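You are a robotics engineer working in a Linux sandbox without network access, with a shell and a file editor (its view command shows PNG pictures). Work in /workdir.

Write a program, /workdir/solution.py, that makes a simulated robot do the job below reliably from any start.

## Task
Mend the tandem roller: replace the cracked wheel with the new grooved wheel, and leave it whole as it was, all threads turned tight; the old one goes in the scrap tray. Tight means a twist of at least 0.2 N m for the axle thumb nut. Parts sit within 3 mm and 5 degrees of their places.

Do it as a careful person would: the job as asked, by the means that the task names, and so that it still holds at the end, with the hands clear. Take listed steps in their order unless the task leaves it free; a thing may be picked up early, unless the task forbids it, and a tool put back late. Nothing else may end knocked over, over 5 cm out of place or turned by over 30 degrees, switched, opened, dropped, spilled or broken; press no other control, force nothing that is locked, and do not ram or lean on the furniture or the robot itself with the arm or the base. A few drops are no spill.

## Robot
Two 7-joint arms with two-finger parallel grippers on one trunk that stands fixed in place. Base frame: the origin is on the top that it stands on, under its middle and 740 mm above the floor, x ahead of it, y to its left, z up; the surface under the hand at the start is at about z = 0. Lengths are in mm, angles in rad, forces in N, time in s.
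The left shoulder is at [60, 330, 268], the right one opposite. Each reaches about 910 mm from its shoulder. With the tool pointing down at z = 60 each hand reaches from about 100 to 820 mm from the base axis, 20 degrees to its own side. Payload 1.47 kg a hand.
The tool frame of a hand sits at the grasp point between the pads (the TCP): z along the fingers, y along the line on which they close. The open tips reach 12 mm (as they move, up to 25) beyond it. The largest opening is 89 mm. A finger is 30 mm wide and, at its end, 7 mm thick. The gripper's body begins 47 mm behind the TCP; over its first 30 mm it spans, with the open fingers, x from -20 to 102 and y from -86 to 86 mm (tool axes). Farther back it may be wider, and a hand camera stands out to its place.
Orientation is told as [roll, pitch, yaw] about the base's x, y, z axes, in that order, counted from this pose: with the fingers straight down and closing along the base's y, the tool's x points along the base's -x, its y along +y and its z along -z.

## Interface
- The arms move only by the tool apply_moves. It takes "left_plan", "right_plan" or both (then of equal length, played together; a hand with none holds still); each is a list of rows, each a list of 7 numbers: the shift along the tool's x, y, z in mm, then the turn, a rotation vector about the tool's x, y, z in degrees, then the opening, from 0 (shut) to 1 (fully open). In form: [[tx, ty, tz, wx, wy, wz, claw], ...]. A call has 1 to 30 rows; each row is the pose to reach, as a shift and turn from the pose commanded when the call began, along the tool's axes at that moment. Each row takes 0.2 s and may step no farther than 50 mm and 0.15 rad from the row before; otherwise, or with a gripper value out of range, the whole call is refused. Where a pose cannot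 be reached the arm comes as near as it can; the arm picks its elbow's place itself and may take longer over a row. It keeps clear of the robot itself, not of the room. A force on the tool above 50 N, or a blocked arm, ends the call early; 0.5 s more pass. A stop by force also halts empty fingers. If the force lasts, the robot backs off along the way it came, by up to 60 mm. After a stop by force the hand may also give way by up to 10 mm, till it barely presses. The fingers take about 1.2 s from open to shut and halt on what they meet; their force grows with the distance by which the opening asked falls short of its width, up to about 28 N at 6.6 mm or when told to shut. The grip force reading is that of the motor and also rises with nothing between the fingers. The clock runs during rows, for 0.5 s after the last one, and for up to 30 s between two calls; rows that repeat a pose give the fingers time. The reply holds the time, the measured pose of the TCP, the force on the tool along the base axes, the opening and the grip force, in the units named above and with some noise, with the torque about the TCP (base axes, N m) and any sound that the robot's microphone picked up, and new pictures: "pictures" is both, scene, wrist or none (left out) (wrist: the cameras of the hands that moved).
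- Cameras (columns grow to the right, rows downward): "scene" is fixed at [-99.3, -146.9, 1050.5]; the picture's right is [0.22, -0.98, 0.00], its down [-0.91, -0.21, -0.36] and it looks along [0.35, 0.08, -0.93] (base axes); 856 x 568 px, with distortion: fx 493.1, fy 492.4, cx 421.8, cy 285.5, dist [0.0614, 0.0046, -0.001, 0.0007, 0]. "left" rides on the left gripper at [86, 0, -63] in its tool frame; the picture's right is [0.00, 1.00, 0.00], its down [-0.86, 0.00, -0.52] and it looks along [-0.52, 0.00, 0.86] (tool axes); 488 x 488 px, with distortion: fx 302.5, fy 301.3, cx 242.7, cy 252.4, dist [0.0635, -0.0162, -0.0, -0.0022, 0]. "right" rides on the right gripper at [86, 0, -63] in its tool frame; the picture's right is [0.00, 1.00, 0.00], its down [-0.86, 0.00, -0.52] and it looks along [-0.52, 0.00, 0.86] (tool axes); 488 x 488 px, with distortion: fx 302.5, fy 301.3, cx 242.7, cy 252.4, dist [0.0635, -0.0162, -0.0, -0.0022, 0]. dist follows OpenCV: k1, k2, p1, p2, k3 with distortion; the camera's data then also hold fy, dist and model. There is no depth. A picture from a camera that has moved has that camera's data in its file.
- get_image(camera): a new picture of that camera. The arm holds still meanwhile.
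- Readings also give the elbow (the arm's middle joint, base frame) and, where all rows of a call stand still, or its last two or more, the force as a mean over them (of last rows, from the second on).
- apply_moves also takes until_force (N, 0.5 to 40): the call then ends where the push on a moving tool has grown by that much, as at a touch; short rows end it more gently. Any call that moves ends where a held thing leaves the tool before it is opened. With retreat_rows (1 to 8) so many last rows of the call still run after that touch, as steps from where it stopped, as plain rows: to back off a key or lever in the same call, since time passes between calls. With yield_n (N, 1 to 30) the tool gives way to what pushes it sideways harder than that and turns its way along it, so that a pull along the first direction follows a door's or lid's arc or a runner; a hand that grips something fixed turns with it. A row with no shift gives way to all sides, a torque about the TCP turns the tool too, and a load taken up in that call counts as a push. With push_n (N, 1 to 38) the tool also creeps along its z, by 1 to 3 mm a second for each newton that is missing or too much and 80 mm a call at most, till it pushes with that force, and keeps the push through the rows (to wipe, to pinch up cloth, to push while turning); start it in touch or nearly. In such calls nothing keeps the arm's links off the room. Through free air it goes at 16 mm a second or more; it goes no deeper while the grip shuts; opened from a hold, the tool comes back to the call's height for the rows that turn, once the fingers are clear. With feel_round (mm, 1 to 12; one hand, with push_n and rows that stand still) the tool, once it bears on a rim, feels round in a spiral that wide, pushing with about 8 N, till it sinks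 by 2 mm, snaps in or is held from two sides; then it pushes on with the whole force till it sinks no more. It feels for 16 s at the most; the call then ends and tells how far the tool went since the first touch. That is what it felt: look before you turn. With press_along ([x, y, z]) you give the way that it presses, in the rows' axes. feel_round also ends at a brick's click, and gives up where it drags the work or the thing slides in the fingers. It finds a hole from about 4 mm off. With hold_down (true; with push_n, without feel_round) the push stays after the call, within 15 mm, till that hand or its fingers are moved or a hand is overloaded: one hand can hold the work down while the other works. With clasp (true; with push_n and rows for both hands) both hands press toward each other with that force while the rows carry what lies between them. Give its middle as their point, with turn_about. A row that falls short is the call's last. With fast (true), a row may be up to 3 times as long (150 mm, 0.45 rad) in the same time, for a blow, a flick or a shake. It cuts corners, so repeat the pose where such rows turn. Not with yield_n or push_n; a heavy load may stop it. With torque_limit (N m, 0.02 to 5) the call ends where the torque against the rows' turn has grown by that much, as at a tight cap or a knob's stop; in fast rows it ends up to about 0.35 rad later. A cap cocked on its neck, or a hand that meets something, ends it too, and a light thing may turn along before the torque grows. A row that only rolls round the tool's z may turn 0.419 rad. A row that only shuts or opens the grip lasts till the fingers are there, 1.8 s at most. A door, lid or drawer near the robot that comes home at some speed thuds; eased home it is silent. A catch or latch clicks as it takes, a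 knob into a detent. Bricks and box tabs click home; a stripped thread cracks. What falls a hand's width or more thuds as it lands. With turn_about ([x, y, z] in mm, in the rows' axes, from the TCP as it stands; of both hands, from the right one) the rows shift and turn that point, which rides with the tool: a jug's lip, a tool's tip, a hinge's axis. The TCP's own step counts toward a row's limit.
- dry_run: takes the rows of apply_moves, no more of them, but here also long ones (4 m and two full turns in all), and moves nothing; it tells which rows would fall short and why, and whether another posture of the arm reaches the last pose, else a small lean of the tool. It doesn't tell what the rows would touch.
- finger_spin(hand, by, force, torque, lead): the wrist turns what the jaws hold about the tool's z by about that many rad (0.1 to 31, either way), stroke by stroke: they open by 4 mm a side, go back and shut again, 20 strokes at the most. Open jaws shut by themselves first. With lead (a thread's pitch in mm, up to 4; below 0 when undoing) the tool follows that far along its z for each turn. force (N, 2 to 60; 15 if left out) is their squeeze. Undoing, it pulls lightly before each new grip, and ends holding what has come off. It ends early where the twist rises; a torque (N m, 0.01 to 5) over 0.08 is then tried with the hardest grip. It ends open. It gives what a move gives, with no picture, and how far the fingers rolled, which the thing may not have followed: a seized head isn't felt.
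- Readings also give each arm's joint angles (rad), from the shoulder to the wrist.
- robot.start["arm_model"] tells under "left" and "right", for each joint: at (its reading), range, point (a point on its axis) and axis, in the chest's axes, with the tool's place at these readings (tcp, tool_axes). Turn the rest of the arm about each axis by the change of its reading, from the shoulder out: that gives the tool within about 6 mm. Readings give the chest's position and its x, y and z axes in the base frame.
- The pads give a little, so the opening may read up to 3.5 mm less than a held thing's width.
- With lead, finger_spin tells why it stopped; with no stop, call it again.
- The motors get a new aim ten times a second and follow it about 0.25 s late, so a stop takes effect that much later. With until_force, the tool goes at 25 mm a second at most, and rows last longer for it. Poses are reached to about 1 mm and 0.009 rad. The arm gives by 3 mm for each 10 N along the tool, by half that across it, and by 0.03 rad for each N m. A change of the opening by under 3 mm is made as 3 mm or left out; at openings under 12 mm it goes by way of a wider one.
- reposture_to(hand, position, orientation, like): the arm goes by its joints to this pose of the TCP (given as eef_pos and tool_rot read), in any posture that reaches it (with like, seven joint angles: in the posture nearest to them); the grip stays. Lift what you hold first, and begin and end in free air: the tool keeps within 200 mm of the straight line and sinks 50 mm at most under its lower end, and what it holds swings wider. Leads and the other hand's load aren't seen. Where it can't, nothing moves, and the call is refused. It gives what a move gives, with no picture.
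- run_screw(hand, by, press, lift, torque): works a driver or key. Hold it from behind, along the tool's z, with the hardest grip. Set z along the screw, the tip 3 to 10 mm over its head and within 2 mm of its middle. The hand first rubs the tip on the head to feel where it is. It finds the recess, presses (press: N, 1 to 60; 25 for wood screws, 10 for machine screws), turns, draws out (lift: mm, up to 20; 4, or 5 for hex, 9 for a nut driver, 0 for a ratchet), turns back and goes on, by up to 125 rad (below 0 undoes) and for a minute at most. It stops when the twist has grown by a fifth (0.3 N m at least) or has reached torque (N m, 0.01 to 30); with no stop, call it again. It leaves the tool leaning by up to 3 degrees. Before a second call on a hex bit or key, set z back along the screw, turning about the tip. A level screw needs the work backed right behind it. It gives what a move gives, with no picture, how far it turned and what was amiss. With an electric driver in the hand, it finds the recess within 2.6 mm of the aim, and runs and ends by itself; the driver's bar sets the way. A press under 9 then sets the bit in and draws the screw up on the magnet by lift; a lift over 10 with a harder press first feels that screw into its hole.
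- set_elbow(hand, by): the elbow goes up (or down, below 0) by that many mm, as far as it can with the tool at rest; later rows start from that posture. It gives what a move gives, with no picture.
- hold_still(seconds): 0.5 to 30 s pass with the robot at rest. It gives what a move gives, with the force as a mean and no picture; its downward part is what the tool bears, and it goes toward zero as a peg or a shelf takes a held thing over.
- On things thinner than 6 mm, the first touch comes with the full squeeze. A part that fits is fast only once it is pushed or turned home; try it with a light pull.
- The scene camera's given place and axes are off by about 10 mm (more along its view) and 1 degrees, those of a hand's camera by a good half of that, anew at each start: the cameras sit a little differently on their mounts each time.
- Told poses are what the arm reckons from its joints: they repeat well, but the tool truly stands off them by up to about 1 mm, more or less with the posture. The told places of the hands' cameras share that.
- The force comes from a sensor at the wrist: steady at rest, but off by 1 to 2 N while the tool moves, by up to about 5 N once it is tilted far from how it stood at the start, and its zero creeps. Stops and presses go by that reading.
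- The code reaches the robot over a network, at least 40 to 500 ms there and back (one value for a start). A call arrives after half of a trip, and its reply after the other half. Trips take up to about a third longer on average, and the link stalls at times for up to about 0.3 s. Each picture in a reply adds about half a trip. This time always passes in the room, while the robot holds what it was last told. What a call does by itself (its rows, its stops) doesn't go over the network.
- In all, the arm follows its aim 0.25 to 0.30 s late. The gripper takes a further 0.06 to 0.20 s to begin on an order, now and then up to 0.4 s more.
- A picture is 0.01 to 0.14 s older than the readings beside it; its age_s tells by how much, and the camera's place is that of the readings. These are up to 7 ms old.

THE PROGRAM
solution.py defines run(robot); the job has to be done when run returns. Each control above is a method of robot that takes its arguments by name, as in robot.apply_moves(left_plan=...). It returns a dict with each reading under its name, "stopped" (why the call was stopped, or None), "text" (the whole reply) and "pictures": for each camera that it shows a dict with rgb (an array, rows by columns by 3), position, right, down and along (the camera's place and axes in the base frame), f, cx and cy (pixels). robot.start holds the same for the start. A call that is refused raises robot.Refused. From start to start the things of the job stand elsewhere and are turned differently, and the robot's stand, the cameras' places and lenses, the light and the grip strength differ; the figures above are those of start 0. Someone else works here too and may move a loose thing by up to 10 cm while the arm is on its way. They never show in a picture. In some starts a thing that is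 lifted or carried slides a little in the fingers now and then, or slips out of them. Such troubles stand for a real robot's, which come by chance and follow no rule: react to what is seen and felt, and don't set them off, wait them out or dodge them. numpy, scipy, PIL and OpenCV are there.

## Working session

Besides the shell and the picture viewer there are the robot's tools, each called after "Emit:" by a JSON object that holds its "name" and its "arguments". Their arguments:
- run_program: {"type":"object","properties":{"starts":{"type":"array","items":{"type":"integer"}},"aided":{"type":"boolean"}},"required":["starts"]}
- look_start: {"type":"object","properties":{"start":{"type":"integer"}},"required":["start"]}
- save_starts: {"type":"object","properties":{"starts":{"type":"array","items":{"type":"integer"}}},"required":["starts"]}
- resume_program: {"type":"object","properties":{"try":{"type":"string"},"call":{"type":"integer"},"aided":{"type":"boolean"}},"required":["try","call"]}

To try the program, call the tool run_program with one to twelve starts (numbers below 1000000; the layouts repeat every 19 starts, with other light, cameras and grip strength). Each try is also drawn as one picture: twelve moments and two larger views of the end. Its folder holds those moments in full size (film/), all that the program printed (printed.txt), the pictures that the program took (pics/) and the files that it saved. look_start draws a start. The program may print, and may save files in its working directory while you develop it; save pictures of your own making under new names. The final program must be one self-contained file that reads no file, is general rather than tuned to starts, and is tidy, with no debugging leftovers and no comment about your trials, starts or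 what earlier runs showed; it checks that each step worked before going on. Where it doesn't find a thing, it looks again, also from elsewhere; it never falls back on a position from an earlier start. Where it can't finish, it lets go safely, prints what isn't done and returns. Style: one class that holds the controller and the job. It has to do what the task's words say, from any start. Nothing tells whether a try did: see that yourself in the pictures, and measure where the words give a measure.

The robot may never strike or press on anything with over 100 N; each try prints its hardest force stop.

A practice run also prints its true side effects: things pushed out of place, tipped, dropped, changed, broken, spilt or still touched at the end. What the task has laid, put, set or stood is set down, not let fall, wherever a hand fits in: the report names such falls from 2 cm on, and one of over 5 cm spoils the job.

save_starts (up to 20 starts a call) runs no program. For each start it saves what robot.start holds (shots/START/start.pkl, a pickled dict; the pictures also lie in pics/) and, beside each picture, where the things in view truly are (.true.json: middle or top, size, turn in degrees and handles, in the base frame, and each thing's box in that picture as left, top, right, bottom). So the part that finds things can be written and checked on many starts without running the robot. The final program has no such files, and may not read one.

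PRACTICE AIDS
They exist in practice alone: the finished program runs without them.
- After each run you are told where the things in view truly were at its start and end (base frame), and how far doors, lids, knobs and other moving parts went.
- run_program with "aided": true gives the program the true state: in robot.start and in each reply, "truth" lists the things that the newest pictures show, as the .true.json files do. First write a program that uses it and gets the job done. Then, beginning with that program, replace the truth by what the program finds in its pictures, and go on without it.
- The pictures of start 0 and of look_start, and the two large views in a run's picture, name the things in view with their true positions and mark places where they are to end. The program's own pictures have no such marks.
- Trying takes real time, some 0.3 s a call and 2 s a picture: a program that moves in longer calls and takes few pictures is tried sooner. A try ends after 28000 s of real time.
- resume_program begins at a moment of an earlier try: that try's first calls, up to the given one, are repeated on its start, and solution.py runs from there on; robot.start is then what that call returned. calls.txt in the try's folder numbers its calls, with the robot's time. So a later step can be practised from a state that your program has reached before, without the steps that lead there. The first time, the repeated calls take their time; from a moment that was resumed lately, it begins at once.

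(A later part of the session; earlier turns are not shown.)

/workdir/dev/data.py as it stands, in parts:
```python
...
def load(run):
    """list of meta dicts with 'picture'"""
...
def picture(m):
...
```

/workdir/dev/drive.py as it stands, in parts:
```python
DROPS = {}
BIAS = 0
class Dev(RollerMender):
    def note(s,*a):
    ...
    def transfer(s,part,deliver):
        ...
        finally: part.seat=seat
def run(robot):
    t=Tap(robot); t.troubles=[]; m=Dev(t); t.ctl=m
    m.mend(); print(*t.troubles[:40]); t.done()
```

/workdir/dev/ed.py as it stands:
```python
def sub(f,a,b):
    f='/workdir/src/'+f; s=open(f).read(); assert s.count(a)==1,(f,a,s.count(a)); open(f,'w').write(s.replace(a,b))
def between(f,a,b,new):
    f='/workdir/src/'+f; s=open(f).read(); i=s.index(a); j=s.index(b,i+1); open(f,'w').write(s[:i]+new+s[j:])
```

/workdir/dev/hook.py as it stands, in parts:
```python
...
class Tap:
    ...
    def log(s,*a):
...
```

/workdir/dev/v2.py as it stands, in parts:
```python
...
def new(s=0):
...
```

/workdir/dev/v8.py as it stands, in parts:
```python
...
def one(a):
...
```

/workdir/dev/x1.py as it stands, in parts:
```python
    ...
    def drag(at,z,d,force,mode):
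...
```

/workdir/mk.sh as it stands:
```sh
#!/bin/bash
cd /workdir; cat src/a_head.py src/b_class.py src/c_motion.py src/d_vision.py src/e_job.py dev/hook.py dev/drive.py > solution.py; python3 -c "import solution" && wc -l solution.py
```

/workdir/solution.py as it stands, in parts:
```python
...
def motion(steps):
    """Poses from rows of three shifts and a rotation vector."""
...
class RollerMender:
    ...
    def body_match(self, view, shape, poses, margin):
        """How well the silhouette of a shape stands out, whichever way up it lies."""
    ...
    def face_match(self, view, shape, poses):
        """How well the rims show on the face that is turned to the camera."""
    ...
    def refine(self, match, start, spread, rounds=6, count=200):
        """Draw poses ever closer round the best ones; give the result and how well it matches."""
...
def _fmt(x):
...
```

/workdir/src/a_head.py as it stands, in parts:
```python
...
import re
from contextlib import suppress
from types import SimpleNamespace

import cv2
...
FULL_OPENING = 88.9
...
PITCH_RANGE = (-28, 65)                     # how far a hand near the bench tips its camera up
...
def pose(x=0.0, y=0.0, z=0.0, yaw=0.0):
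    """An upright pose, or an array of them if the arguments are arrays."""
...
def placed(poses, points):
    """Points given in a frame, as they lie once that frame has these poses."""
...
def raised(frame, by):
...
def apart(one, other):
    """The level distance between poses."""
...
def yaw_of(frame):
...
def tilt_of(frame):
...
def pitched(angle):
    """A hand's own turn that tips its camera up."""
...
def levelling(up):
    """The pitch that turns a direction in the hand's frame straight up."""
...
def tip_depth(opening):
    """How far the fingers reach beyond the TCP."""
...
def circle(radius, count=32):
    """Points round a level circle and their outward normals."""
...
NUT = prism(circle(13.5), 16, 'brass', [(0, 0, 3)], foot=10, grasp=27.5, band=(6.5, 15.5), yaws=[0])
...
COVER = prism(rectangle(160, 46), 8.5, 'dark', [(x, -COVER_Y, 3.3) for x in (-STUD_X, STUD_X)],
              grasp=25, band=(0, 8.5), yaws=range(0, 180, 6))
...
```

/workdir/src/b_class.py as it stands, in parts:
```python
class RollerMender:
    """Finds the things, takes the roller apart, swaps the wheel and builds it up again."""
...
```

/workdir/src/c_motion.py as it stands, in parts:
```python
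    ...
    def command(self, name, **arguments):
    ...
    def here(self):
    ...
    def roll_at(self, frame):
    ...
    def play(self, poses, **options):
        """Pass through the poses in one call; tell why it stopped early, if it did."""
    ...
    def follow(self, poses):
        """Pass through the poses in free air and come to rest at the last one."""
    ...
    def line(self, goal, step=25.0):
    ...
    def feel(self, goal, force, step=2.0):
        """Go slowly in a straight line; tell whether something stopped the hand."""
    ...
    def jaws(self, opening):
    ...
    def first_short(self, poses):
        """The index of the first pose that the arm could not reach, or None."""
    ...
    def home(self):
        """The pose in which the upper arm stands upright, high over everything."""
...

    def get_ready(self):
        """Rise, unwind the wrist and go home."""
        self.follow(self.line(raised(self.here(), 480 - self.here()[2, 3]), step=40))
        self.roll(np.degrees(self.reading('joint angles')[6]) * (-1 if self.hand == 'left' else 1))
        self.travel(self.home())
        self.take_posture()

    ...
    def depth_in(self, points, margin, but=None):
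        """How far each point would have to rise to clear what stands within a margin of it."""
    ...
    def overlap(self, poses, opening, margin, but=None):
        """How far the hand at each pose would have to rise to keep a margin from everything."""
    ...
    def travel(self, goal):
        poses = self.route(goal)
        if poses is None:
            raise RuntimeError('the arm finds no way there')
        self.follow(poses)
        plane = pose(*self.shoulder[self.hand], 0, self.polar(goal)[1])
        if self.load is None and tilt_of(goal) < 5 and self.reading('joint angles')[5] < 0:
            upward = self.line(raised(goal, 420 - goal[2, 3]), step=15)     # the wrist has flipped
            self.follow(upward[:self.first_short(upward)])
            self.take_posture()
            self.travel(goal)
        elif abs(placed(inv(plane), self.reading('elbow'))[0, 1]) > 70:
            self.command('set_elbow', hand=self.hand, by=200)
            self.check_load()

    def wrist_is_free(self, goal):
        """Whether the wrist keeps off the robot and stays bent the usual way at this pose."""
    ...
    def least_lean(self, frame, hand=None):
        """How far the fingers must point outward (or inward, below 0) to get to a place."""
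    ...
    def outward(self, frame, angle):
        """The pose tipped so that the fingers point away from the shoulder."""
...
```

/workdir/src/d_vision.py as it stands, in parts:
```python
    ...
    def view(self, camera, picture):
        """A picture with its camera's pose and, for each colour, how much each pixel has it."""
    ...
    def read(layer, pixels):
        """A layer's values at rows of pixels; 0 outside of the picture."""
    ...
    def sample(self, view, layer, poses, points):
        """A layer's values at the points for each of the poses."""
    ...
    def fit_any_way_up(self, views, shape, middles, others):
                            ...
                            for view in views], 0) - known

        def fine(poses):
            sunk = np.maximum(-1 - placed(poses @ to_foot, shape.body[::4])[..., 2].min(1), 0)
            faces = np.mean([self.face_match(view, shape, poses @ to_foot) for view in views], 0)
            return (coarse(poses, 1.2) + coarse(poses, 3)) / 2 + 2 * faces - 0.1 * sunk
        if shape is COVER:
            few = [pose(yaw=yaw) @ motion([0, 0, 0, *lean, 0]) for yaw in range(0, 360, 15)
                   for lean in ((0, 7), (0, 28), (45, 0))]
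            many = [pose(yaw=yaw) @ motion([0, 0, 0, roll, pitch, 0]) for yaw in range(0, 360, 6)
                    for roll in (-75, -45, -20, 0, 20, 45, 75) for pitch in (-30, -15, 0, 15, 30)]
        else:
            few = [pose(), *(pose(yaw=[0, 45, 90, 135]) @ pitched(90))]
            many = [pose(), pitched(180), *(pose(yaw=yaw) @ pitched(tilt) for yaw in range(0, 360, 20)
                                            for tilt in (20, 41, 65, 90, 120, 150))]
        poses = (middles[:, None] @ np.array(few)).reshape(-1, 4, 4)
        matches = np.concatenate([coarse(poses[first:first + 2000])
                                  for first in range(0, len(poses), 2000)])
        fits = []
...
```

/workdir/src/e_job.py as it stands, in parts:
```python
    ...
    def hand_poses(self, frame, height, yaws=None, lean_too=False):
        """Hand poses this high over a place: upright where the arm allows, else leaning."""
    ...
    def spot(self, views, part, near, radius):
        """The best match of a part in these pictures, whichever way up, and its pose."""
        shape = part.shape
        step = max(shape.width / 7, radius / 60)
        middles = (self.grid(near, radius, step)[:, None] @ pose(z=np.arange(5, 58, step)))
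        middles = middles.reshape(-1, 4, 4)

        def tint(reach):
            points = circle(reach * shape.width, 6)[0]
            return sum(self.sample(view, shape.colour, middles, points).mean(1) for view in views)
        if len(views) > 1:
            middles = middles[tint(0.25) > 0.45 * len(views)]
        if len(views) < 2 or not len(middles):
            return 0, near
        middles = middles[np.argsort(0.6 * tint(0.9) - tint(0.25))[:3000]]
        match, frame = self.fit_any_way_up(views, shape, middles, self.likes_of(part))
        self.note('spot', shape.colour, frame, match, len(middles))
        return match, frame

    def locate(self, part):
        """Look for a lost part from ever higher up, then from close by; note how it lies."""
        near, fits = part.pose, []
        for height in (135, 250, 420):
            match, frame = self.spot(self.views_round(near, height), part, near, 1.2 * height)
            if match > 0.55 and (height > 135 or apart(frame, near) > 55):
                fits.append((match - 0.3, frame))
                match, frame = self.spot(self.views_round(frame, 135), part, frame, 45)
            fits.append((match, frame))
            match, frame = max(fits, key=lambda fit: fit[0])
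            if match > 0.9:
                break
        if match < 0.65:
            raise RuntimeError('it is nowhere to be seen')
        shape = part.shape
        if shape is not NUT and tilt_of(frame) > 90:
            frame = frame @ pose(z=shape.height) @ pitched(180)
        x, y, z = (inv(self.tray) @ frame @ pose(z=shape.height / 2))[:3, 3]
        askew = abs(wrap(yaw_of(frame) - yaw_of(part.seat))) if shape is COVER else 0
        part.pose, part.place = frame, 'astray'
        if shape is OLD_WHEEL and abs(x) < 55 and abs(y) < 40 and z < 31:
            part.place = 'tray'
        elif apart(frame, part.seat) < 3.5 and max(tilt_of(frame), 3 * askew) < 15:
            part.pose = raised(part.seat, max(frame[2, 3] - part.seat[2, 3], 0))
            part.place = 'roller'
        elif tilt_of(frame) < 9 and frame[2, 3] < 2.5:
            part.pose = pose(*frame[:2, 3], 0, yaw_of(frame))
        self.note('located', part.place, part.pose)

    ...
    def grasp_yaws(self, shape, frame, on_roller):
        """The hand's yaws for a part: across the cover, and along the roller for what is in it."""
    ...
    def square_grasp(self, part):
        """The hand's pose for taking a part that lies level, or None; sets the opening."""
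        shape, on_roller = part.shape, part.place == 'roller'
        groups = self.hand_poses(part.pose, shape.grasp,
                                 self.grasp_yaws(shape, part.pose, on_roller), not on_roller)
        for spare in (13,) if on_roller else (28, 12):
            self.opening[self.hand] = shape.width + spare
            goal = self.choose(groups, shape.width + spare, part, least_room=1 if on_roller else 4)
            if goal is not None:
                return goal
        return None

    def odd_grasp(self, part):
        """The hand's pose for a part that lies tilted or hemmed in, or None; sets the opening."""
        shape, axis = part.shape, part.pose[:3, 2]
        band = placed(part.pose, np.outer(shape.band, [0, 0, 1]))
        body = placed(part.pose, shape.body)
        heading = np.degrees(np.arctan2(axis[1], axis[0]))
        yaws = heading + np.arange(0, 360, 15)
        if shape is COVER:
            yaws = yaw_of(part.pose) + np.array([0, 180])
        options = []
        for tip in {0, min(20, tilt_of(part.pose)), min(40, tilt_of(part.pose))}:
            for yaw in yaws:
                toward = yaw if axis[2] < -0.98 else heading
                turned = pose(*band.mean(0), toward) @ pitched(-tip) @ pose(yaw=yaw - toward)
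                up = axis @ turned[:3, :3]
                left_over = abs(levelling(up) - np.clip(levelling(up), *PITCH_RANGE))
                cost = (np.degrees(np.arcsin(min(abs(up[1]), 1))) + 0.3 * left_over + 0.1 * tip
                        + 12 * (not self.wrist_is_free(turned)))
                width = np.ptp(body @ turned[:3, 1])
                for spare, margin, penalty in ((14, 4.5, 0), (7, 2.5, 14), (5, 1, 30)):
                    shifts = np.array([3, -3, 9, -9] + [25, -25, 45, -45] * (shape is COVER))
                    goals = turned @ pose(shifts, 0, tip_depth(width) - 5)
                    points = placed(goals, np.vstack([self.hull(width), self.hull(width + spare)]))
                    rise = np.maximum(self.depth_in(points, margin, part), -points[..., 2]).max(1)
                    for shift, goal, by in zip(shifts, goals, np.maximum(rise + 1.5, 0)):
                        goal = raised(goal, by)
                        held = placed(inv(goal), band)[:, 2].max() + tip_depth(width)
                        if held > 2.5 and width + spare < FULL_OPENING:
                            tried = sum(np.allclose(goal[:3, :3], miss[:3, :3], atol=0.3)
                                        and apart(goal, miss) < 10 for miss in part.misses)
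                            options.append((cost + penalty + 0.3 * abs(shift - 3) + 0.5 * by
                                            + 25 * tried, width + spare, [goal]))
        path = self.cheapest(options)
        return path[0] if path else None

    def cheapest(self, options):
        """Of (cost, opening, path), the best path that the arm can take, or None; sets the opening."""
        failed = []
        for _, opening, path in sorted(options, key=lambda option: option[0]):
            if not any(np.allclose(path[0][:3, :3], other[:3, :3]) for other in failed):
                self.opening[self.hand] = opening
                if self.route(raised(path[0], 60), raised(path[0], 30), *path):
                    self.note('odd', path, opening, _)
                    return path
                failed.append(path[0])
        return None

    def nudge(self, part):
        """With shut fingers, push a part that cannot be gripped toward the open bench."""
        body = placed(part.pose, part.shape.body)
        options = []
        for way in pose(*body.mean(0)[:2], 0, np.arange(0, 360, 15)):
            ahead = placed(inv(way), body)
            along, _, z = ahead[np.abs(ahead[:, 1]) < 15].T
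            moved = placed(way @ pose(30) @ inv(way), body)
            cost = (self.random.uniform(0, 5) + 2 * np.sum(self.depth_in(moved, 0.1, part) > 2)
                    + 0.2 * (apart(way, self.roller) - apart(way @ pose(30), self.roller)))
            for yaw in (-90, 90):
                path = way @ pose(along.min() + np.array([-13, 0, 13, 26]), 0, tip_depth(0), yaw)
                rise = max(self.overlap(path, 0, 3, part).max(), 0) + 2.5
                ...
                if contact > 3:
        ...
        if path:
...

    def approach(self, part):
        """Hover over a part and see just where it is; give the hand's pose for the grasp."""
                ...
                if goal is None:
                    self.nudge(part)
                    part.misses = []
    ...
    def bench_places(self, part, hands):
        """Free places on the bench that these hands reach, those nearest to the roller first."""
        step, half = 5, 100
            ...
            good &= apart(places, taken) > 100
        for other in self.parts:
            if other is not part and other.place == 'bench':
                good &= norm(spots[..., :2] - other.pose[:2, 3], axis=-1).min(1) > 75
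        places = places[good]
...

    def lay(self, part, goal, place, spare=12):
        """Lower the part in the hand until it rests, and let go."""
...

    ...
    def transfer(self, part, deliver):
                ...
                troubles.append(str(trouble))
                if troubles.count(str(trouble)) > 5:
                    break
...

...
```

```bash
cd /workdir && cp -r src /tmp/src_023 && python3 - <<'EOF'
import sys; sys.path.insert(0,'dev')
from ed import *
between('e_job.py','    def nudge(self, part):','    def approach(self, part):','''    def drag(self, part):
        """Press shut fingers on a part that cannot be gripped, and draw it out into the open."""
        shape = part.shape
        body = placed(part.pose, shape.body)
        heading = yaw_of(part.pose if shape is COVER else self.roller)
        spots = part.pose @ pose([0, -50, 50] if shape is COVER else [0], 0, shape.height / 2)
        options = []
        for shift, way in zip(*circle(36, 24)):
            cost = (self.random.uniform(0, 4) + abs(self.least_lean(pose(*shift) @ part.pose))
                    + 60 * np.mean(self.depth_in(body + shift / 3, 0.1, part) > 2)
                    + 30 * np.mean(self.depth_in(body * [1, 1, 0] + shift, 18, part) > 0)
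                    + 5 * (shape is COVER) * abs(way @ part.pose[:3, 0]))
            for spot, turn in product(spots, (0, 180, 90, -90)):
                start = self.outward(pose(*spot[:3, 3], heading + turn), self.least_lean(spot))
                path = list(pose(*np.outer(shift, (0, 0.5, 1))) @ start @ pose(z=tip_depth(0)))
                if self.overlap(path, 0, 2, part).max() <= 0:
                    extra = 0.1 * apart(spot, spots[0]) + 0.05 * (turn % 180)
                    options.append((cost + extra, 0, path))
        path = self.cheapest(options)
        if path:
            self.travel(raised(path[0], 60))
            part.place = 'lost'
            if self.feel(path[0], 5, step=3):
                goal = path[-1] @ inv(path[0]) @ self.here()
                self.play(self.line(goal, step=2), push_n=5, until_force=12)

''')
sub('e_job.py','self.nudge(part)','self.drag(part)')
sub('a_head.py','from contextlib import suppress\n','from contextlib import suppress\nfrom itertools import product\n')
between('e_job.py','''        options = []
        for tip in {0,''','''    def cheapest''','''        options = []
        for tip, yaw in product({0, min(20, tilt_of(part.pose)), min(40, tilt_of(part.pose))}, yaws):
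            toward = yaw if axis[2] < -0.98 else heading
            turned = pose(*band.mean(0), toward) @ pitched(-tip) @ pose(yaw=yaw - toward)
            up = axis @ turned[:3, :3]
            askew = np.degrees(np.arcsin(min(abs(up[1]), 1)))
            if shape is COVER and askew > 14:
                continue
            left_over = abs(levelling(up) - np.clip(levelling(up), *PITCH_RANGE))
            cost = askew + 0.3 * left_over + 0.1 * tip + 12 * (not self.wrist_is_free(turned))
            width = np.ptp(body @ turned[:3, 1])
            for spare, margin, penalty in ((14, 4.5, 0), (7, 2.5, 14), (5, 1, 30)):
                shifts = np.array([3, -3, 9, -9] + [25, -25, 45, -45] * (shape is COVER))
                goals = turned @ pose(shifts, 0, tip_depth(width) - 5)
                points = placed(goals, np.vstack([self.hull(width), self.hull(width + spare)]))
                rise = np.maximum(self.depth_in(points, margin, part), -points[..., 2]).max(1)
                for shift, goal, by in zip(shifts, goals, np.maximum(rise + 1.5, 0)):
                    goal = raised(goal, by)
                    held = placed(inv(goal), band)[:, 2].max() + tip_depth(width)
                    tried = sum(np.allclose(goal[:3, :3], miss[:3, :3], atol=0.3)
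                                and apart(goal, miss) < 10 for miss in part.misses)
                    if held > 2.5 and width + spare < FULL_OPENING:
                        extra = penalty + 0.3 * abs(shift - 3) + 0.5 * by + 25 * tried
                        options.append((cost + extra, width + spare, [goal]))
        path = self.cheapest(options)
        return path[0] if path else None

''')
sub('e_job.py','''        groups = self.hand_poses(part.pose, shape.grasp,
                                 self.grasp_yaws(shape, part.pose, on_roller), not on_roller)
''','''        groups = self.hand_poses(part.pose, shape.grasp, self.grasp_yaws(shape, part.pose, on_roller),
                                 lean_too=not on_roller and shape is not COVER)
        hull = self.hull(shape.width)
        groups = [[raised(goal, max(1.5 - placed(goal, hull)[:, 2].min(), 0)) for goal in group]
                  for group in groups]
''')
between('e_job.py','''        for other in self.parts:
            if other is not part and other.place == 'bench':
                good &=''','''    def lay(''','''        cost = apart(places, self.roller) + 0.3 * apart(places, self.here())
        across = inv(self.roller) @ places      # the cover's way is straight across the roller
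        if part.shape is COVER:
            cost += 2 * np.abs(across[:, 0, 3]) + 60 * np.abs(across[:, 1, 0])
        elif part.shape is NUT:
            cost += 3 * np.maximum(135 - np.abs(across[:, 0, 3]), 0)
        halfway = spots[..., :2] + (self.roller - places)[:, None, :2, 3] / 2
        for other in self.parts:
            if other is not part and other.place == 'bench':
                good &= norm(spots[..., :2] - other.pose[:2, 3], axis=-1).min(1) > 75
                cost += 3 * np.maximum(65 - norm(halfway - other.pose[:2, 3], axis=-1).min(1), 0)
        return places[good][np.argsort(cost[good])]

''')
sub('e_job.py','''"""Free places on the bench that these hands reach, those nearest to the roller first."""''','''"""Free places on the bench that these hands reach, those with a short, clear way first."""''')
sub('d_vision.py','((0, 7), (0, 28), (45, 0))','((0, 7), (0, 28), (45, 0), (80, 0))')
sub('d_vision.py','for roll in (-75, -45, -20, 0, 20, 45, 75) for pitch','for roll in (-66, -44, -22, 0, 22, 44, 66, 90)\n                    for pitch')
sub('c_motion.py','''    def get_ready(self):
        """Rise, unwind the wrist and go home."""
        self.follow(self.line(raised(self.here(), 480 - self.here()[2, 3]), step=40))
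''','''    def rise(self):
        """Go straight up over everything, as far as the arm reaches with ease."""
        upward = self.line(raised(self.here(), 520 - self.here()[2, 3]), step=20)
        self.follow(upward[:self.first_short(upward)][:-2])

    def get_ready(self):
        """Rise, unwind the wrist and go home."""
        self.rise()
''')
sub('c_motion.py','''            upward = self.line(raised(goal, 420 - goal[2, 3]), step=15)     # the wrist has flipped
            self.follow(upward[:self.first_short(upward)])
''','''            self.rise()                         # the wrist has flipped over
''')
sub('e_job.py','troubles.count(str(trouble)) > 5','troubles.count(str(trouble)) > 7')
EOF
./mk.sh && python3 dev/lint.py; cat dev/v8.py; cat dev/v9.py; cat dev/data.py dev/v2.py | head -70
```

```text
1577 solution.py
unused methods []
unused globals []
# offline: re-run every recorded spot() of these runs
import sys; sys.path.insert(0,'/workdir/dev')
from v2 import *
import glob
from solution import _fmt
from multiprocessing import Pool
SH={'brass':NUT,'dark':COVER,'orange':SPACER,'brown':OLD_WHEEL,'white':NEW_WHEEL}
TN={'brass':'axle thumb nut','dark':'carriage cover','orange':'spacer collar','brown':'cracked wheel','white':'grooved wheel'}
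class Q(RollerMender):
    def note(s,*a): s.last=a
def one(a):
    run,i=a; meta=load(run); x=meta[i]; sp=x['spot']; s=int(run.split('start')[1]); m=Q(SimpleNamespace(start=pickle.load(open(f'/workdir/shots/{s%19}/start.pkl','rb'))))
    m.mount=x['mount']; m.roller=sp['roller']; m.tray=sp['tray']; m.last=None
    for y in meta[max(i-12,0):i]: 
        if y['camera']==x['camera']: m.view(y['camera'],picture(y))
    X=meta[i-sp['n']+1:i+1]; V=[m.view(y['camera'],picture(y)) for y in X]; sh=SH[sp['shape']]
    p=m.add_part('n',sh,sp['near'],'lost')
    for o in sp['others']: m.add_part('o',sh,o)
    t0=time.time(); mt,f=m.spot(V,p,sp['near'],sp['radius']); f=f if mt else None; dt=time.time()-t0
    T=[t for y in X[::-1] for t in (y['truth'] or []) if t['name']==TN[sp['shape']] and all(norm(np.array(t['centre'][:2])-o[:2,3])>6 for o in sp['others'])]
    tt=(T[0]['centre'],T[0]['tilt']) if T else None
    if f is None: return f"{run[5:]} {x['n']} {sp['shape']} None {_fmt(m.last[3]) if m.last else ''} truth {tt}"
    c=(f@pose(z=sh.height/2))[:3,3]; e=''
    if tt:
        dt_=abs(tilt_of(f)-tt[1]); dt_=dt_ if sh is NUT else min(dt_,abs(180-tilt_of(f)-tt[1]))
        e='err %.1f %.0f'%(norm(c-tt[0]),dt_)+(' <<<<' if norm(c-tt[0])>4 or dt_>10 else '')
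    return f"{run[5:]} {x['n']} {sp['shape']} {np.round(c,1)} t{tilt_of(f):.0f} m{m.last[3]:.2f} {dt:.1f}s truth {tt} {e}"
if __name__=='__main__':
    col=sys.argv[1]; jobs=[(r,i) for g in sys.argv[2:] for r in sorted(glob.glob('runs/'+g)) for i,x in enumerate(pickle.load(open(r+'/meta.pkl','rb'))) if 'spot' in x and col in ('all',x['spot']['shape'])]
    with Pool(2) as P:
        for l in P.imap(one,jobs): print(l)
# offline: what nudge / odd_grasp would choose for a given lie (arm limits ignored but for the wrist)
import sys; sys.path.insert(0,'/workdir/dev')
from v2 import *
from solution import _fmt
class Q(Off):
    def route(s,goal,*a): return abs(s.roll_at(goal))<WRIST_LIMIT
    def travel(s,g): pass
    def feel(s,*a,**k): return False
for st,roller,hand,f in ((16,pose(550,-65,0,0),'right',pose(532,-16,19)@motion([0,0,0,-43,0,0])@pose(z=-4.25)),(0,pose(135,101,0,-90),'left',pose(195,154,7.5,-90)@motion([0,0,0,-9.5,0,0])@pose(z=-4.25))):
    m=Q(SimpleNamespace(start=pickle.load(open(f'/workdir/shots/{st}/start.pkl','rb')))); m.hand=hand; m.roller=roller
    for sh,z in ((SPACER,20),(NEW_WHEEL,6)):
        for x in (-39,39): m.add_part('x',sh,roller@pose(x,0,z))
    p=m.add_part('c',COVER,f,'astray'); print('odd',m.odd_grasp(p))
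    for k in range(3): t=time.time(); m.nudge(p); print(time.time()-t)
import glob,json,pickle,cv2,numpy as np
def load(run):
    """list of meta dicts with 'picture'"""
    meta=pickle.load(open(f'{run}/meta.pkl','rb')); js=sorted(glob.glob(f'{run}/pics/*.json')); js=[(f,json.load(open(f))) for f in js if '.true' not in f and '/000_' not in f]
    i=0
    for m in meta:
        while i<len(js) and not (js[i][0].endswith(m['camera']+'.json') and np.allclose(js[i][1].get('position',m['position']),m['position'],atol=.06)): i+=1
        m['file']=js[i][0][:-5]+'.png'; m['cam']=js[i][1]; i+=1
    return meta
def picture(m):
    p={k:(np.array(v) if isinstance(v,list) else v) for k,v in m['cam'].items()}; p['rgb']=cv2.imread(m['file'])[:,:,::-1].copy(); return p
import sys; sys.path.insert(0,'/workdir/dev'); sys.path.insert(0,'/workdir')
from data import *
from solution import *
from solution import _fmt
import pickle,time
class Off(RollerMender):
    def note(s,*a): print('  ##',*[_fmt(x) for x in a])
def new(s=0):
    return Off(SimpleNamespace(start=pickle.load(open(f'/workdir/shots/{s%19}/start.pkl','rb'))))
if __name__=='__main__':
  import v1
  for run in sys.argv[1:]:
    s=int(run.split('start')[1]); meta=load(run); m=new(s); t=v1.truth(s); print(run)
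    k=[i for i,x in enumerate(meta) if x['camera']=='scene'][1]
    views=[m.view(x['camera'],picture(x)) for x in meta[11:k]]; m.hand=meta[11]['camera']
    m.roller=t['roller']@pose(8,-10,0,3); t0=time.time()
    for sp in (8,1.5,1.5): m.calibrate(views,sp)
    print(v1.err(m.roller,t['roller']),time.time()-t0)
    print([sum(m.outline_match(view, COVER, f @ pose(0, COVER_Y, COVER_Z), 3, 'bench')[0] for view in views) for f in (m.roller,m.roller@pose(yaw=180))])
    for x in meta[k+1:]:
        v=m.view(x['camera'],picture(x))
        if apart(x['hand'],t['wheel'])<30: f=m.recognise(v,NEW_WHEEL,t['wheel']@pose(20,20),130); print('wheel',v1.err(f,t['wheel']))
        else: f=m.recognise(v,TRAY,t['tray']@pose(20,20),130); print('tray',v1.err(f,t['tray']))
```

```bash
cd /workdir && export OMP_NUM_THREADS=1; nproc; timeout 560 python3 dev/v8.py dark '021_start12' '021_start16' '023_start68' 2>&1 | tail -30
```

```text
1
021_start12 604 dark None  truth ([589.0, -97.0, 23.0], 90)
021_start12 616 dark [479.1 100.1  36.2] t61 m0.20 2.5s truth ([589.0, -97.0, 23.0], 90) err 226.0 29 <<<<
021_start12 628 dark [624.6 155.9  53.5] t105 m0.20 2.9s truth ([589.0, -97.0, 23.0], 90) err 257.2 15 <<<<
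021_start12 640 dark None  truth ([589.0, -97.0, 23.0], 90)
021_start12 652 dark [457.3 101.7  48.6] t120 m0.22 4.3s truth ([589.0, -97.0, 23.0], 90) err 239.8 30 <<<<
021_start12 664 dark [605.1 149.6  50.1] t66 m0.24 4.1s truth ([589.0, -97.0, 23.0], 90) err 248.6 24 <<<<
multiprocessing.pool.RemoteTraceback: 
"""
Traceback (most recent call last):
  File "/workdir/dev/v8.py", line 12, in one
    run,i=a; meta=load(run); x=meta[i]; sp=x['spot']; s=int(run.split('start')[1]); m=Q(SimpleNamespace(start=pickle.load(open(f'/workdir/shots/{s%19}/start.pkl','rb'))))
                  ~~~~^^^^^
  File "/workdir/dev/data.py", line 8, in load
    m['file']=js[i][0][:-5]+'.png'; m['cam']=js[i][1]; i+=1
              ~~^^^
IndexError: list index out of range
"""

The above exception was the direct cause of the following exception:

Traceback (most recent call last):
  File "/workdir/dev/v8.py", line 31, in <module>
    for l in P.imap(one,jobs): print(l)
             ~~~~~~^^^^^^^^^^
IndexError: list index out of range
```

```bash
cd /workdir && grep "##\|truth" runs/021_start12/log.txt | sed -n '/DROP cover/,$p' | cut -c1-170 | tail -48; for r in 021_start12 021_start16 023_start162; do echo $r $(ls runs/$r/pics/*.png | wc -l) $(grep -c " pic " runs/$r/log.txt); done
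```

```text
398 543.6    truth spacer [411.0, -66.0, 25.0]y4.0t0 carriag[429.0, -51.0, 43.0]y0.0t90 cracked[411.0, -66.0, 13.0]y-1.0t0
398 543.6 ## TROUBLE cover it is nowhere to be seen
410 558.9 ## spot dark <443.4 -46.0 25.5 y-4.5 l121.1> 0.51 874
410 558.9    truth spacer [411.0, -66.0, 25.0]y4.0t0 carriag[429.0, -51.0, 43.0]y0.0t90 cracked[411.0, -66.0, 13.0]y-1.0t0
422 572.3 ## spot dark <424.4 -52.7 54.1 y4.0 l80.5> 0.45 957
422 572.3    truth spacer [411.0, -66.0, 25.0]y4.0t0 carriag[429.0, -51.0, 43.0]y0.0t90 cracked[411.0, -66.0, 13.0]y-1.0t0
434 586.3 ## spot dark <417.0 -54.4 44.4 y179.4 l90.5> 0.62 771
434 586.3    truth spacer [411.0, -66.0, 25.0]y4.0t0 carriag[429.0, -51.0, 43.0]y0.0t90 cracked[411.0, -66.0, 13.0]y-1.0t0
446 600.5 ## spot dark <400.2 -52.1 41.8 y-0.1 l74.9> 0.62 527
446 600.5    truth spacer [411.0, -66.0, 25.0]y4.0t0 carriag[429.0, -51.0, 43.0]y0.0t90 cracked[411.0, -66.0, 13.0]y-1.0t0
446 600.5 ## TROUBLE cover it is nowhere to be seen
458 613.7 ## spot dark <446.5 -45.5 25.4 y3.5 l120.0> 0.49 870
458 613.7    truth spacer [411.0, -66.0, 25.0]y4.0t0 carriag[429.0, -51.0, 43.0]y0.0t90 cracked[411.0, -66.0, 13.0]y-1.0t0
470 627.5 ## spot dark <425.6 -52.5 55.1 y-179.7 l81.0> 0.44 943
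470 627.5    truth spacer [411.0, -66.0, 25.0]y4.0t0 carriag[429.0, -51.0, 43.0]y0.0t90 cracked[411.0, -66.0, 13.0]y-1.0t0
482 641.7 ## spot dark <447.6 -55.4 36.7 y174.1 l89.5> 0.57 795
482 641.7    truth spacer [411.0, -66.0, 25.0]y4.0t0 grooved[489.0, -66.0, 13.0]y0.0t0 spacer [489.0, -66.0, 25.0]y3.0t0 carriag[429.0, -51.0, 43.0]y0.0t90 cracked[411.0,
494 656.2 ## spot dark <428.1 -42.1 44.0 y-0.5 l54.3> 0.44 559
494 656.2    truth spacer [411.0, -66.0, 25.0]y4.0t0 carriag[429.0, -51.0, 43.0]y0.0t90 cracked[411.0, -66.0, 13.0]y-1.0t0
494 656.2 ## TROUBLE cover it is nowhere to be seen
506 668.8 ## spot dark <443.5 -45.7 27.5 y-2.3 l123.2> 0.48 873
506 668.8    truth spacer [411.0, -66.0, 25.0]y4.0t0 carriag[429.0, -51.0, 43.0]y0.0t90 cracked[411.0, -66.0, 13.0]y-1.0t0
518 682.1 ## spot dark <429.2 -55.6 57.2 y-4.2 l102.0> 0.53 948
518 682.1    truth spacer [411.0, -66.0, 25.0]y4.0t0 carriag[429.0, -51.0, 43.0]y0.0t90 cracked[411.0, -66.0, 13.0]y-1.0t0
530 696.1 ## spot dark <419.1 -54.4 44.6 y-179.5 l90.3> 0.65 780
530 696.1    truth spacer [411.0, -66.0, 25.0]y4.0t0 carriag[429.0, -51.0, 43.0]y0.0t90 cracked[411.0, -66.0, 13.0]y-1.0t0
542 710.5 ## spot dark <442.2 -59.7 44.6 y178.6 l104.5> 0.69 546
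542 710.5    truth spacer [411.0, -66.0, 25.0]y4.0t0 carriag[429.0, -51.0, 43.0]y0.0t90 cracked[411.0, -66.0, 13.0]y-1.0t0
542 710.5 ## located astray <442.2 -51.4 42.5 y1.9 l75.5>
543 710.5 ## odd [<445.3 -67.1 60.6 y1.9 l40.0>] 57.16 41.07
548 724.7 ## hold cover
548 724.7    truth spacer [412.0, -67.0, 26.0]y5.0t5 carriag[429.0, -57.0, 44.0]y0.0t53 cracked[412.0, -66.0, 14.0]y0.0t5
580 758.2 ## spot dark <455.4 86.0 56.4 y-27.9 l67.3> 0.24 208
580 758.2    truth
592 771.4 ## spot dark <611.9 174.9 28.7 y41.8 l106.6> 0.24 307
592 771.4    truth
592 771.4 ## TROUBLE cover it is nowhere to be seen
616 795.3 ## spot dark <494.3 97.5 46.3 y-142.2 l53.8> 0.16 203
616 795.3    truth
628 808.4 ## spot dark <573.3 145.8 53.3 y8.9 l21.0> 0.26 332
628 808.4    truth
628 808.4 ## TROUBLE cover it is nowhere to be seen
652 832.6 ## spot dark <457.2 105.4 50.7 y156.4 l120.3> 0.23 229
652 832.6    truth
664 846.0 ## spot dark <638.5 176.9 24.1 y-137.4 l73.5> 0.25 320
664 846.0    truth
664 846.0 ## TROUBLE cover it is nowhere to be seen
664 846.0 ## FAILED the cover: it is nowhere to be seen
021_start12 122 119
021_start16 116 113
023_start162 59 56
```

```bash
cd /workdir && cat > dev/v10.py <<'EOF'
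# pictures + dark layer for given calls
import sys; sys.path.insert(0,'/workdir/dev')
from v2 import *; from mont import mont
run=sys.argv[1]; col=sys.argv[2]; meta=load('runs/'+run); m=new(int(run.split('start')[1])); A=[];B=[]
for n in map(int,sys.argv[3:]):
    x=[x for x in meta if x['n']>=n][0]; p=picture(x); v=m.view(x['camera'],p)
    A.append(p['rgb'][:,:,::-1].copy()); B.append(np.uint8(255*np.dstack([v.layers['bench'],v.layers[col],v.layers[col]])))
im=np.vstack([np.hstack(A),np.hstack(B)]); cv2.imwrite('v/a.png',cv2.resize(im,None,fx=.55,fy=.55,interpolation=cv2.INTER_AREA))
EOF
grep " pic " runs/021_start12/log.txt | awk '$1>400 && $1<425 || $1>570 && $1<605 {printf $1" "}'; python3 dev/v10.py 021_start12 dark 402 406 410 584 592
```

```text
402 406 410 414 418 422 572 576 580 584 588 592 596 600 604 
```

View /workdir/v/a.png

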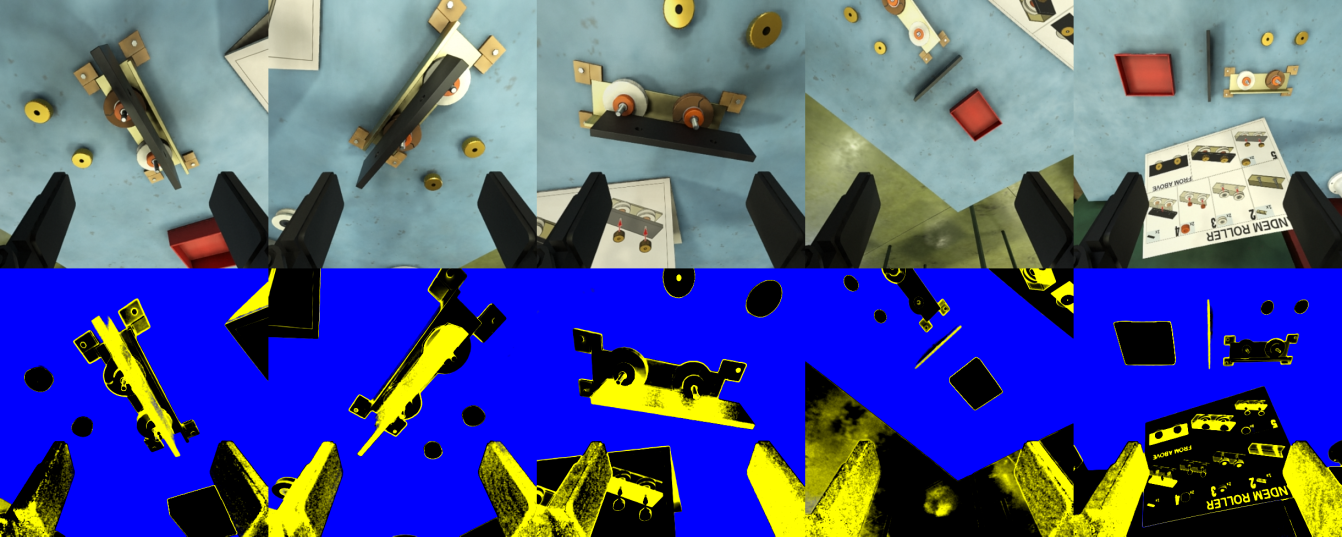

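```bash
cd /workdir && python3 - <<'EOF'
import sys; sys.path.insert(0,'dev')
from ed import *
between('e_job.py','        def tint(reach):','        match, frame = self.fit_any_way_up','''        def tint(reach):
            points = circle(reach, 6)[0]
            return np.mean([self.sample(view, shape.colour, middles, points) for view in views], (0, 2))
        if len(views) < 2:
            return 0, near
        core = tint(3 if shape is COVER else shape.width / 4)
        likely = np.argsort(0.6 * tint(0.9 * shape.width) - core)
        middles = middles[likely[core[likely] > (0.65 if shape is COVER else 0.45)][:3000]]
        if not len(middles):
            return 0, near
''')
s=open('dev/v8.py').read()
s=s.replace("run,i=a; meta=load(run);","run,i=a\n    try: meta=load(run)\n    except IndexError: return 'noload'\n    pass;").replace("with Pool(2) as P:\n        for l in P.imap(one,jobs): print(l)","for j in jobs[::int(__import__('os').environ.get('STEP',1))]: print(one(j),flush=True)")
open('dev/v8.py','w').write(s)
EOF
./mk.sh; export OMP_NUM_THREADS=1; STEP=2 timeout 560 python3 dev/v8.py dark '021_start12' 2>&1 | tail -30
```

```text
1579 solution.py
021_start12 352 dark [430.7 -53.6  42. ] t59 m1.09 4.6s truth ([431.0, -53.0, 41.0], 58) err 1.2 1
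021_start12 386 dark [430.3 -50.7  59.7] t101 m0.55 3.2s truth ([429.0, -51.0, 43.0], 90) err 16.8 11 <<<<
021_start12 410 dark [446.3 -55.3  42.5] t103 m0.70 3.2s truth ([429.0, -51.0, 43.0], 90) err 17.9 13 <<<<
021_start12 434 dark [414.  -50.1  44.8] t91 m0.64 3.4s truth ([429.0, -51.0, 43.0], 90) err 15.1 1 <<<<
021_start12 458 dark [426.5 -50.8  60.9] t69 m0.55 3.3s truth ([429.0, -51.0, 43.0], 90) err 18.1 21 <<<<
021_start12 482 dark [417.4 -50.   43.8] t90 m0.65 3.4s truth ([429.0, -51.0, 43.0], 90) err 11.7 0 <<<<
021_start12 506 dark [429.1 -49.2  41.9] t93 m0.68 3.7s truth ([429.0, -51.0, 43.0], 90) err 2.1 3
021_start12 530 dark [417.5 -50.   43.4] t91 m0.66 3.3s truth ([429.0, -51.0, 43.0], 90) err 11.5 1 <<<<
021_start12 568 dark [ 590.4 -151.5   41.5] t102 m0.16 2.3s truth ([589.0, -97.0, 23.0], 90) err 57.6 12 <<<<
021_start12 592 dark [585.  -90.9  35. ] t85 m0.58 2.9s truth ([589.0, -97.0, 23.0], 90) err 14.1 5 <<<<
021_start12 616 dark [479.1 100.1  36.2] t61 m0.20 2.7s truth ([589.0, -97.0, 23.0], 90) err 226.0 29 <<<<
021_start12 640 dark [ 591.  -152.7   42.1] t103 m0.20 2.3s truth ([589.0, -97.0, 23.0], 90) err 58.9 13 <<<<
021_start12 664 dark [588.8 -93.2  48.7] t94 m0.57 2.8s truth ([589.0, -97.0, 23.0], 90) err 25.9 4 <<<<
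```

```bash
cd /workdir && cat > dev/v11.py <<'EOF'
import sys; sys.path.insert(0,'/workdir/dev')
from v2 import *
from solution import _fmt
meta=load('runs/021_start12'); m=new(12)
for n,c,yaw in ((410,(429,-51,43),0),(592,(589,-97,23),90),(568,(589,-97,23),90)):
    i=[k for k,x in enumerate(meta) if x['n']==n][0]; m.mount=meta[i]['mount']; V=[m.view(y['camera'],picture(y)) for y in meta[i-2:i+1]]
    print([(t['centre'],t['yaw'],t['tilt']) for y in meta[i-2:i+1] for t in y['truth'] if 'cover' in t['name']], meta[i]['spot']['near'][:3,3], meta[i]['spot']['radius'])
    f=pose(*c,yaw)@motion([0,0,0,90,0,0]); foot=pose(z=-4.25)
    def sc(P,mg): return np.mean([m.body_match(v,COVER,P@foot,mg) for v in V],0)
    g,val=m.refine(lambda P:sc(P,1.2)+sc(P,3),f,[2,2,2,3,3,3],8)
    print(n,_fmt(g),[[round(float(m.body_match(v,COVER,g[None]@foot,mg)[0]),2) for v in V] for mg in (1.2,3,4)],[round(float(m.face_match(v,COVER,g[None]@foot)[0]),2) for v in V])
    print('  core',[m.sample(v,'dark',pose(*g[:3,3]),circle(3,6)[0]).mean() for v in V])
EOF
python3 dev/v11.py
```

```text
[([429.0, -51.0, 43.0], 0.0, 90), ([429.0, -51.0, 43.0], 0.0, 90), ([429.0, -51.0, 43.0], 0.0, 90)] [430.74700885 -57.29811104  39.83387958] 162.0
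410 <426.2 -50.5 41.8 y-0.3 l91.2> [[0.71, 0.57, 0.84], [0.82, 0.84, 1.11], [0.64, 0.88, 1.13]] [-0.08, -0.14, -0.16]
  core [np.float32(0.9656627), np.float32(1.0), np.float32(1.0)]
[([589.0, -97.0, 23.0], 91.0, 90), ([589.0, -97.0, 23.0], 91.0, 90), ([589.0, -97.0, 23.0], 91.0, 90)] [589.67226652 -83.7600219    0.        ] 504.0
592 <588.5 -98.0 19.1 y91.9 l90.1> [[0.51, 0.6, 0.48], [0.83, 0.74, 1.16], [0.88, 0.74, 1.32]] [-0.02, -0.06, 0.0]
  core [np.float32(0.4579103), np.float32(0.43275145), np.float32(0.8532072)]
[([589.0, -97.0, 23.0], 91.0, 90), ([589.0, -97.0, 23.0], 91.0, 90), ([589.0, -97.0, 23.0], 91.0, 90)] [589.67226652 -83.7600219    0.        ] 162.0
568 <589.0 -96.9 21.3 y90.8 l90.5> [[0.71, 0.84, 1.25], [0.84, 0.88, 1.4], [0.85, 0.87, 1.41]] [-0.11, -0.07, 0.0]
  core [np.float32(0.0), np.float32(0.0), np.float32(0.97754174)]
```

```bash
cd /workdir && export OMP_NUM_THREADS=1; timeout 570 python3 dev/v8.py dark '020_start*' '021_start0' '021_start5' '021_start14' '023_start68' '018*' 2>&1 | tail -50
```

```text
020_start0 409 dark [194.8 154.8   7.1] t10 m1.67 4.4s truth ([195.0, 154.0, 8.0], 9) err 1.2 1
020_start10 357 dark [196.3 -80.7   8.1] t176 m1.74 4.0s truth ([197.0, -82.0, 9.0], 5) err 1.7 1
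020_start10 383 dark [274.1  11.1   3.7] t180 m1.85 3.7s truth ([274.0, 10.0, 4.0], 0) err 1.2 0
020_start16 463 dark [531.4 -17.2  18.4] t44 m1.52 3.9s truth ([532.0, -16.0, 19.0], 43) err 1.5 1
021_start0 293 dark [ 93.6 105.4  13.9] t29 m1.56 3.9s truth ([93.0, 104.0, 15.0], 29) err 1.8 0
021_start0 322 dark [315.3 100.8   3.4] t180 m1.74 3.8s truth ([316.0, 99.0, 4.0], 0) err 2.0 0
021_start5 390 dark [214.2 293.4  33. ] t179 m1.63 4.5s truth ([214.0, 293.0, 34.0], 0) err 1.1 1
021_start5 416 dark [214.3 296.7  33.4] t180 m1.74 4.5s truth ([214.0, 296.0, 34.0], 0) err 1.0 0
021_start5 448 dark [265.4  91.    3.6] t1 m1.86 4.1s truth ([265.0, 91.0, 4.0], 0) err 0.6 1
021_start14 306 dark [437.1 -74.6  33.3] t158 m1.54 5.1s truth ([438.0, -75.0, 34.0], 22) err 1.2 0
021_start14 334 dark [ 429.6 -204.4    3.7] t0 m1.78 3.7s truth ([430.0, -205.0, 4.0], 0) err 0.8 0
021_start14 362 dark [411.9 -27.6  31.6] t163 m1.60 4.6s truth ([412.0, -28.0, 32.0], 17) err 0.6 0
021_start14 389 dark [ 429.6 -203.7    3.8] t0 m1.76 3.8s truth ([430.0, -204.0, 4.0], 0) err 0.6 0
021_start14 418 dark [346.5 -78.1  28.6] t173 m1.75 4.3s truth ([347.0, -78.0, 29.0], 7) err 0.6 0
021_start14 447 dark [ 349.6 -224.3    3.7] t0 m1.82 3.4s truth ([350.0, -225.0, 4.0], 0) err 0.8 0
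023_start68 210 dark [568.8 125.5  12. ] t158 m1.36 3.6s truth None 
023_start68 222 dark [569.4 125.4  11.8] t22 m1.69 3.0s truth None 
023_start68 250 dark [389.6 126.8   3.5] t180 m1.81 3.3s truth None 
018_start13 360 dark [549.3 222.6   3.7] t180 m1.62 3.7s truth ([550.0, 223.0, 4.0], 0) err 0.9 0
```

```bash
cd /workdir && python3 - <<'EOF'
import sys; sys.path.insert(0,'dev')
from ed import *
sub('e_job.py','''        if match < 0.65:
            raise RuntimeError('it is nowhere to be seen')
        shape = part.shape
''','''        shape = part.shape
        if match < (0.5 if shape is COVER else 0.65):
            raise RuntimeError('it is nowhere to be seen')
''')
s=open('dev/drive.py').read()
s=s.replace("def run(robot):","""    def let_fall(s,part):
        r=s.rng; here=s.here()
        at=s.roller@pose(r.uniform(-12,12),8+r.choice([-1,1])*r.uniform(3,58),57+part.shape.grasp)
        yaws=sorted([yaw_of(s.roller),yaw_of(s.roller)+180],key=lambda y:abs(s.roll_at(pose(*at[:3,3],y))))
        goal=pose(*at[:3,3],yaws[0]+r.uniform(-8,8))
        s.travel(goal); s.robot.log('## DROP',part.name,_fmt(inv(s.roller)@goal)); part.pose=s.here()@s.grip; s.load=None; part.place='lost'
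        s.jaws(min(part.shape.width+30,88)); s.command('hold_still',seconds=1.0); s.robot.troubles.append('D')
    def remove_cracked_wheel(s):
        if not COVER_DROPS: return RollerMender.remove_cracked_wheel(s)
        for k in range(COVER_DROPS):
            RollerMender.transfer(s,s.cover,s.let_fall); RollerMender.transfer(s,s.cover,s.park)
        raise RuntimeError('TEST OVER')
def run(robot):""").replace("BIAS = 0","BIAS = 0\nCOVER_DROPS = 6")
open('dev/drive.py','w').write(s)
EOF
./mk.sh && python3 dev/lint.py
```

```text
1592 solution.py
unused methods []
unused globals []
```

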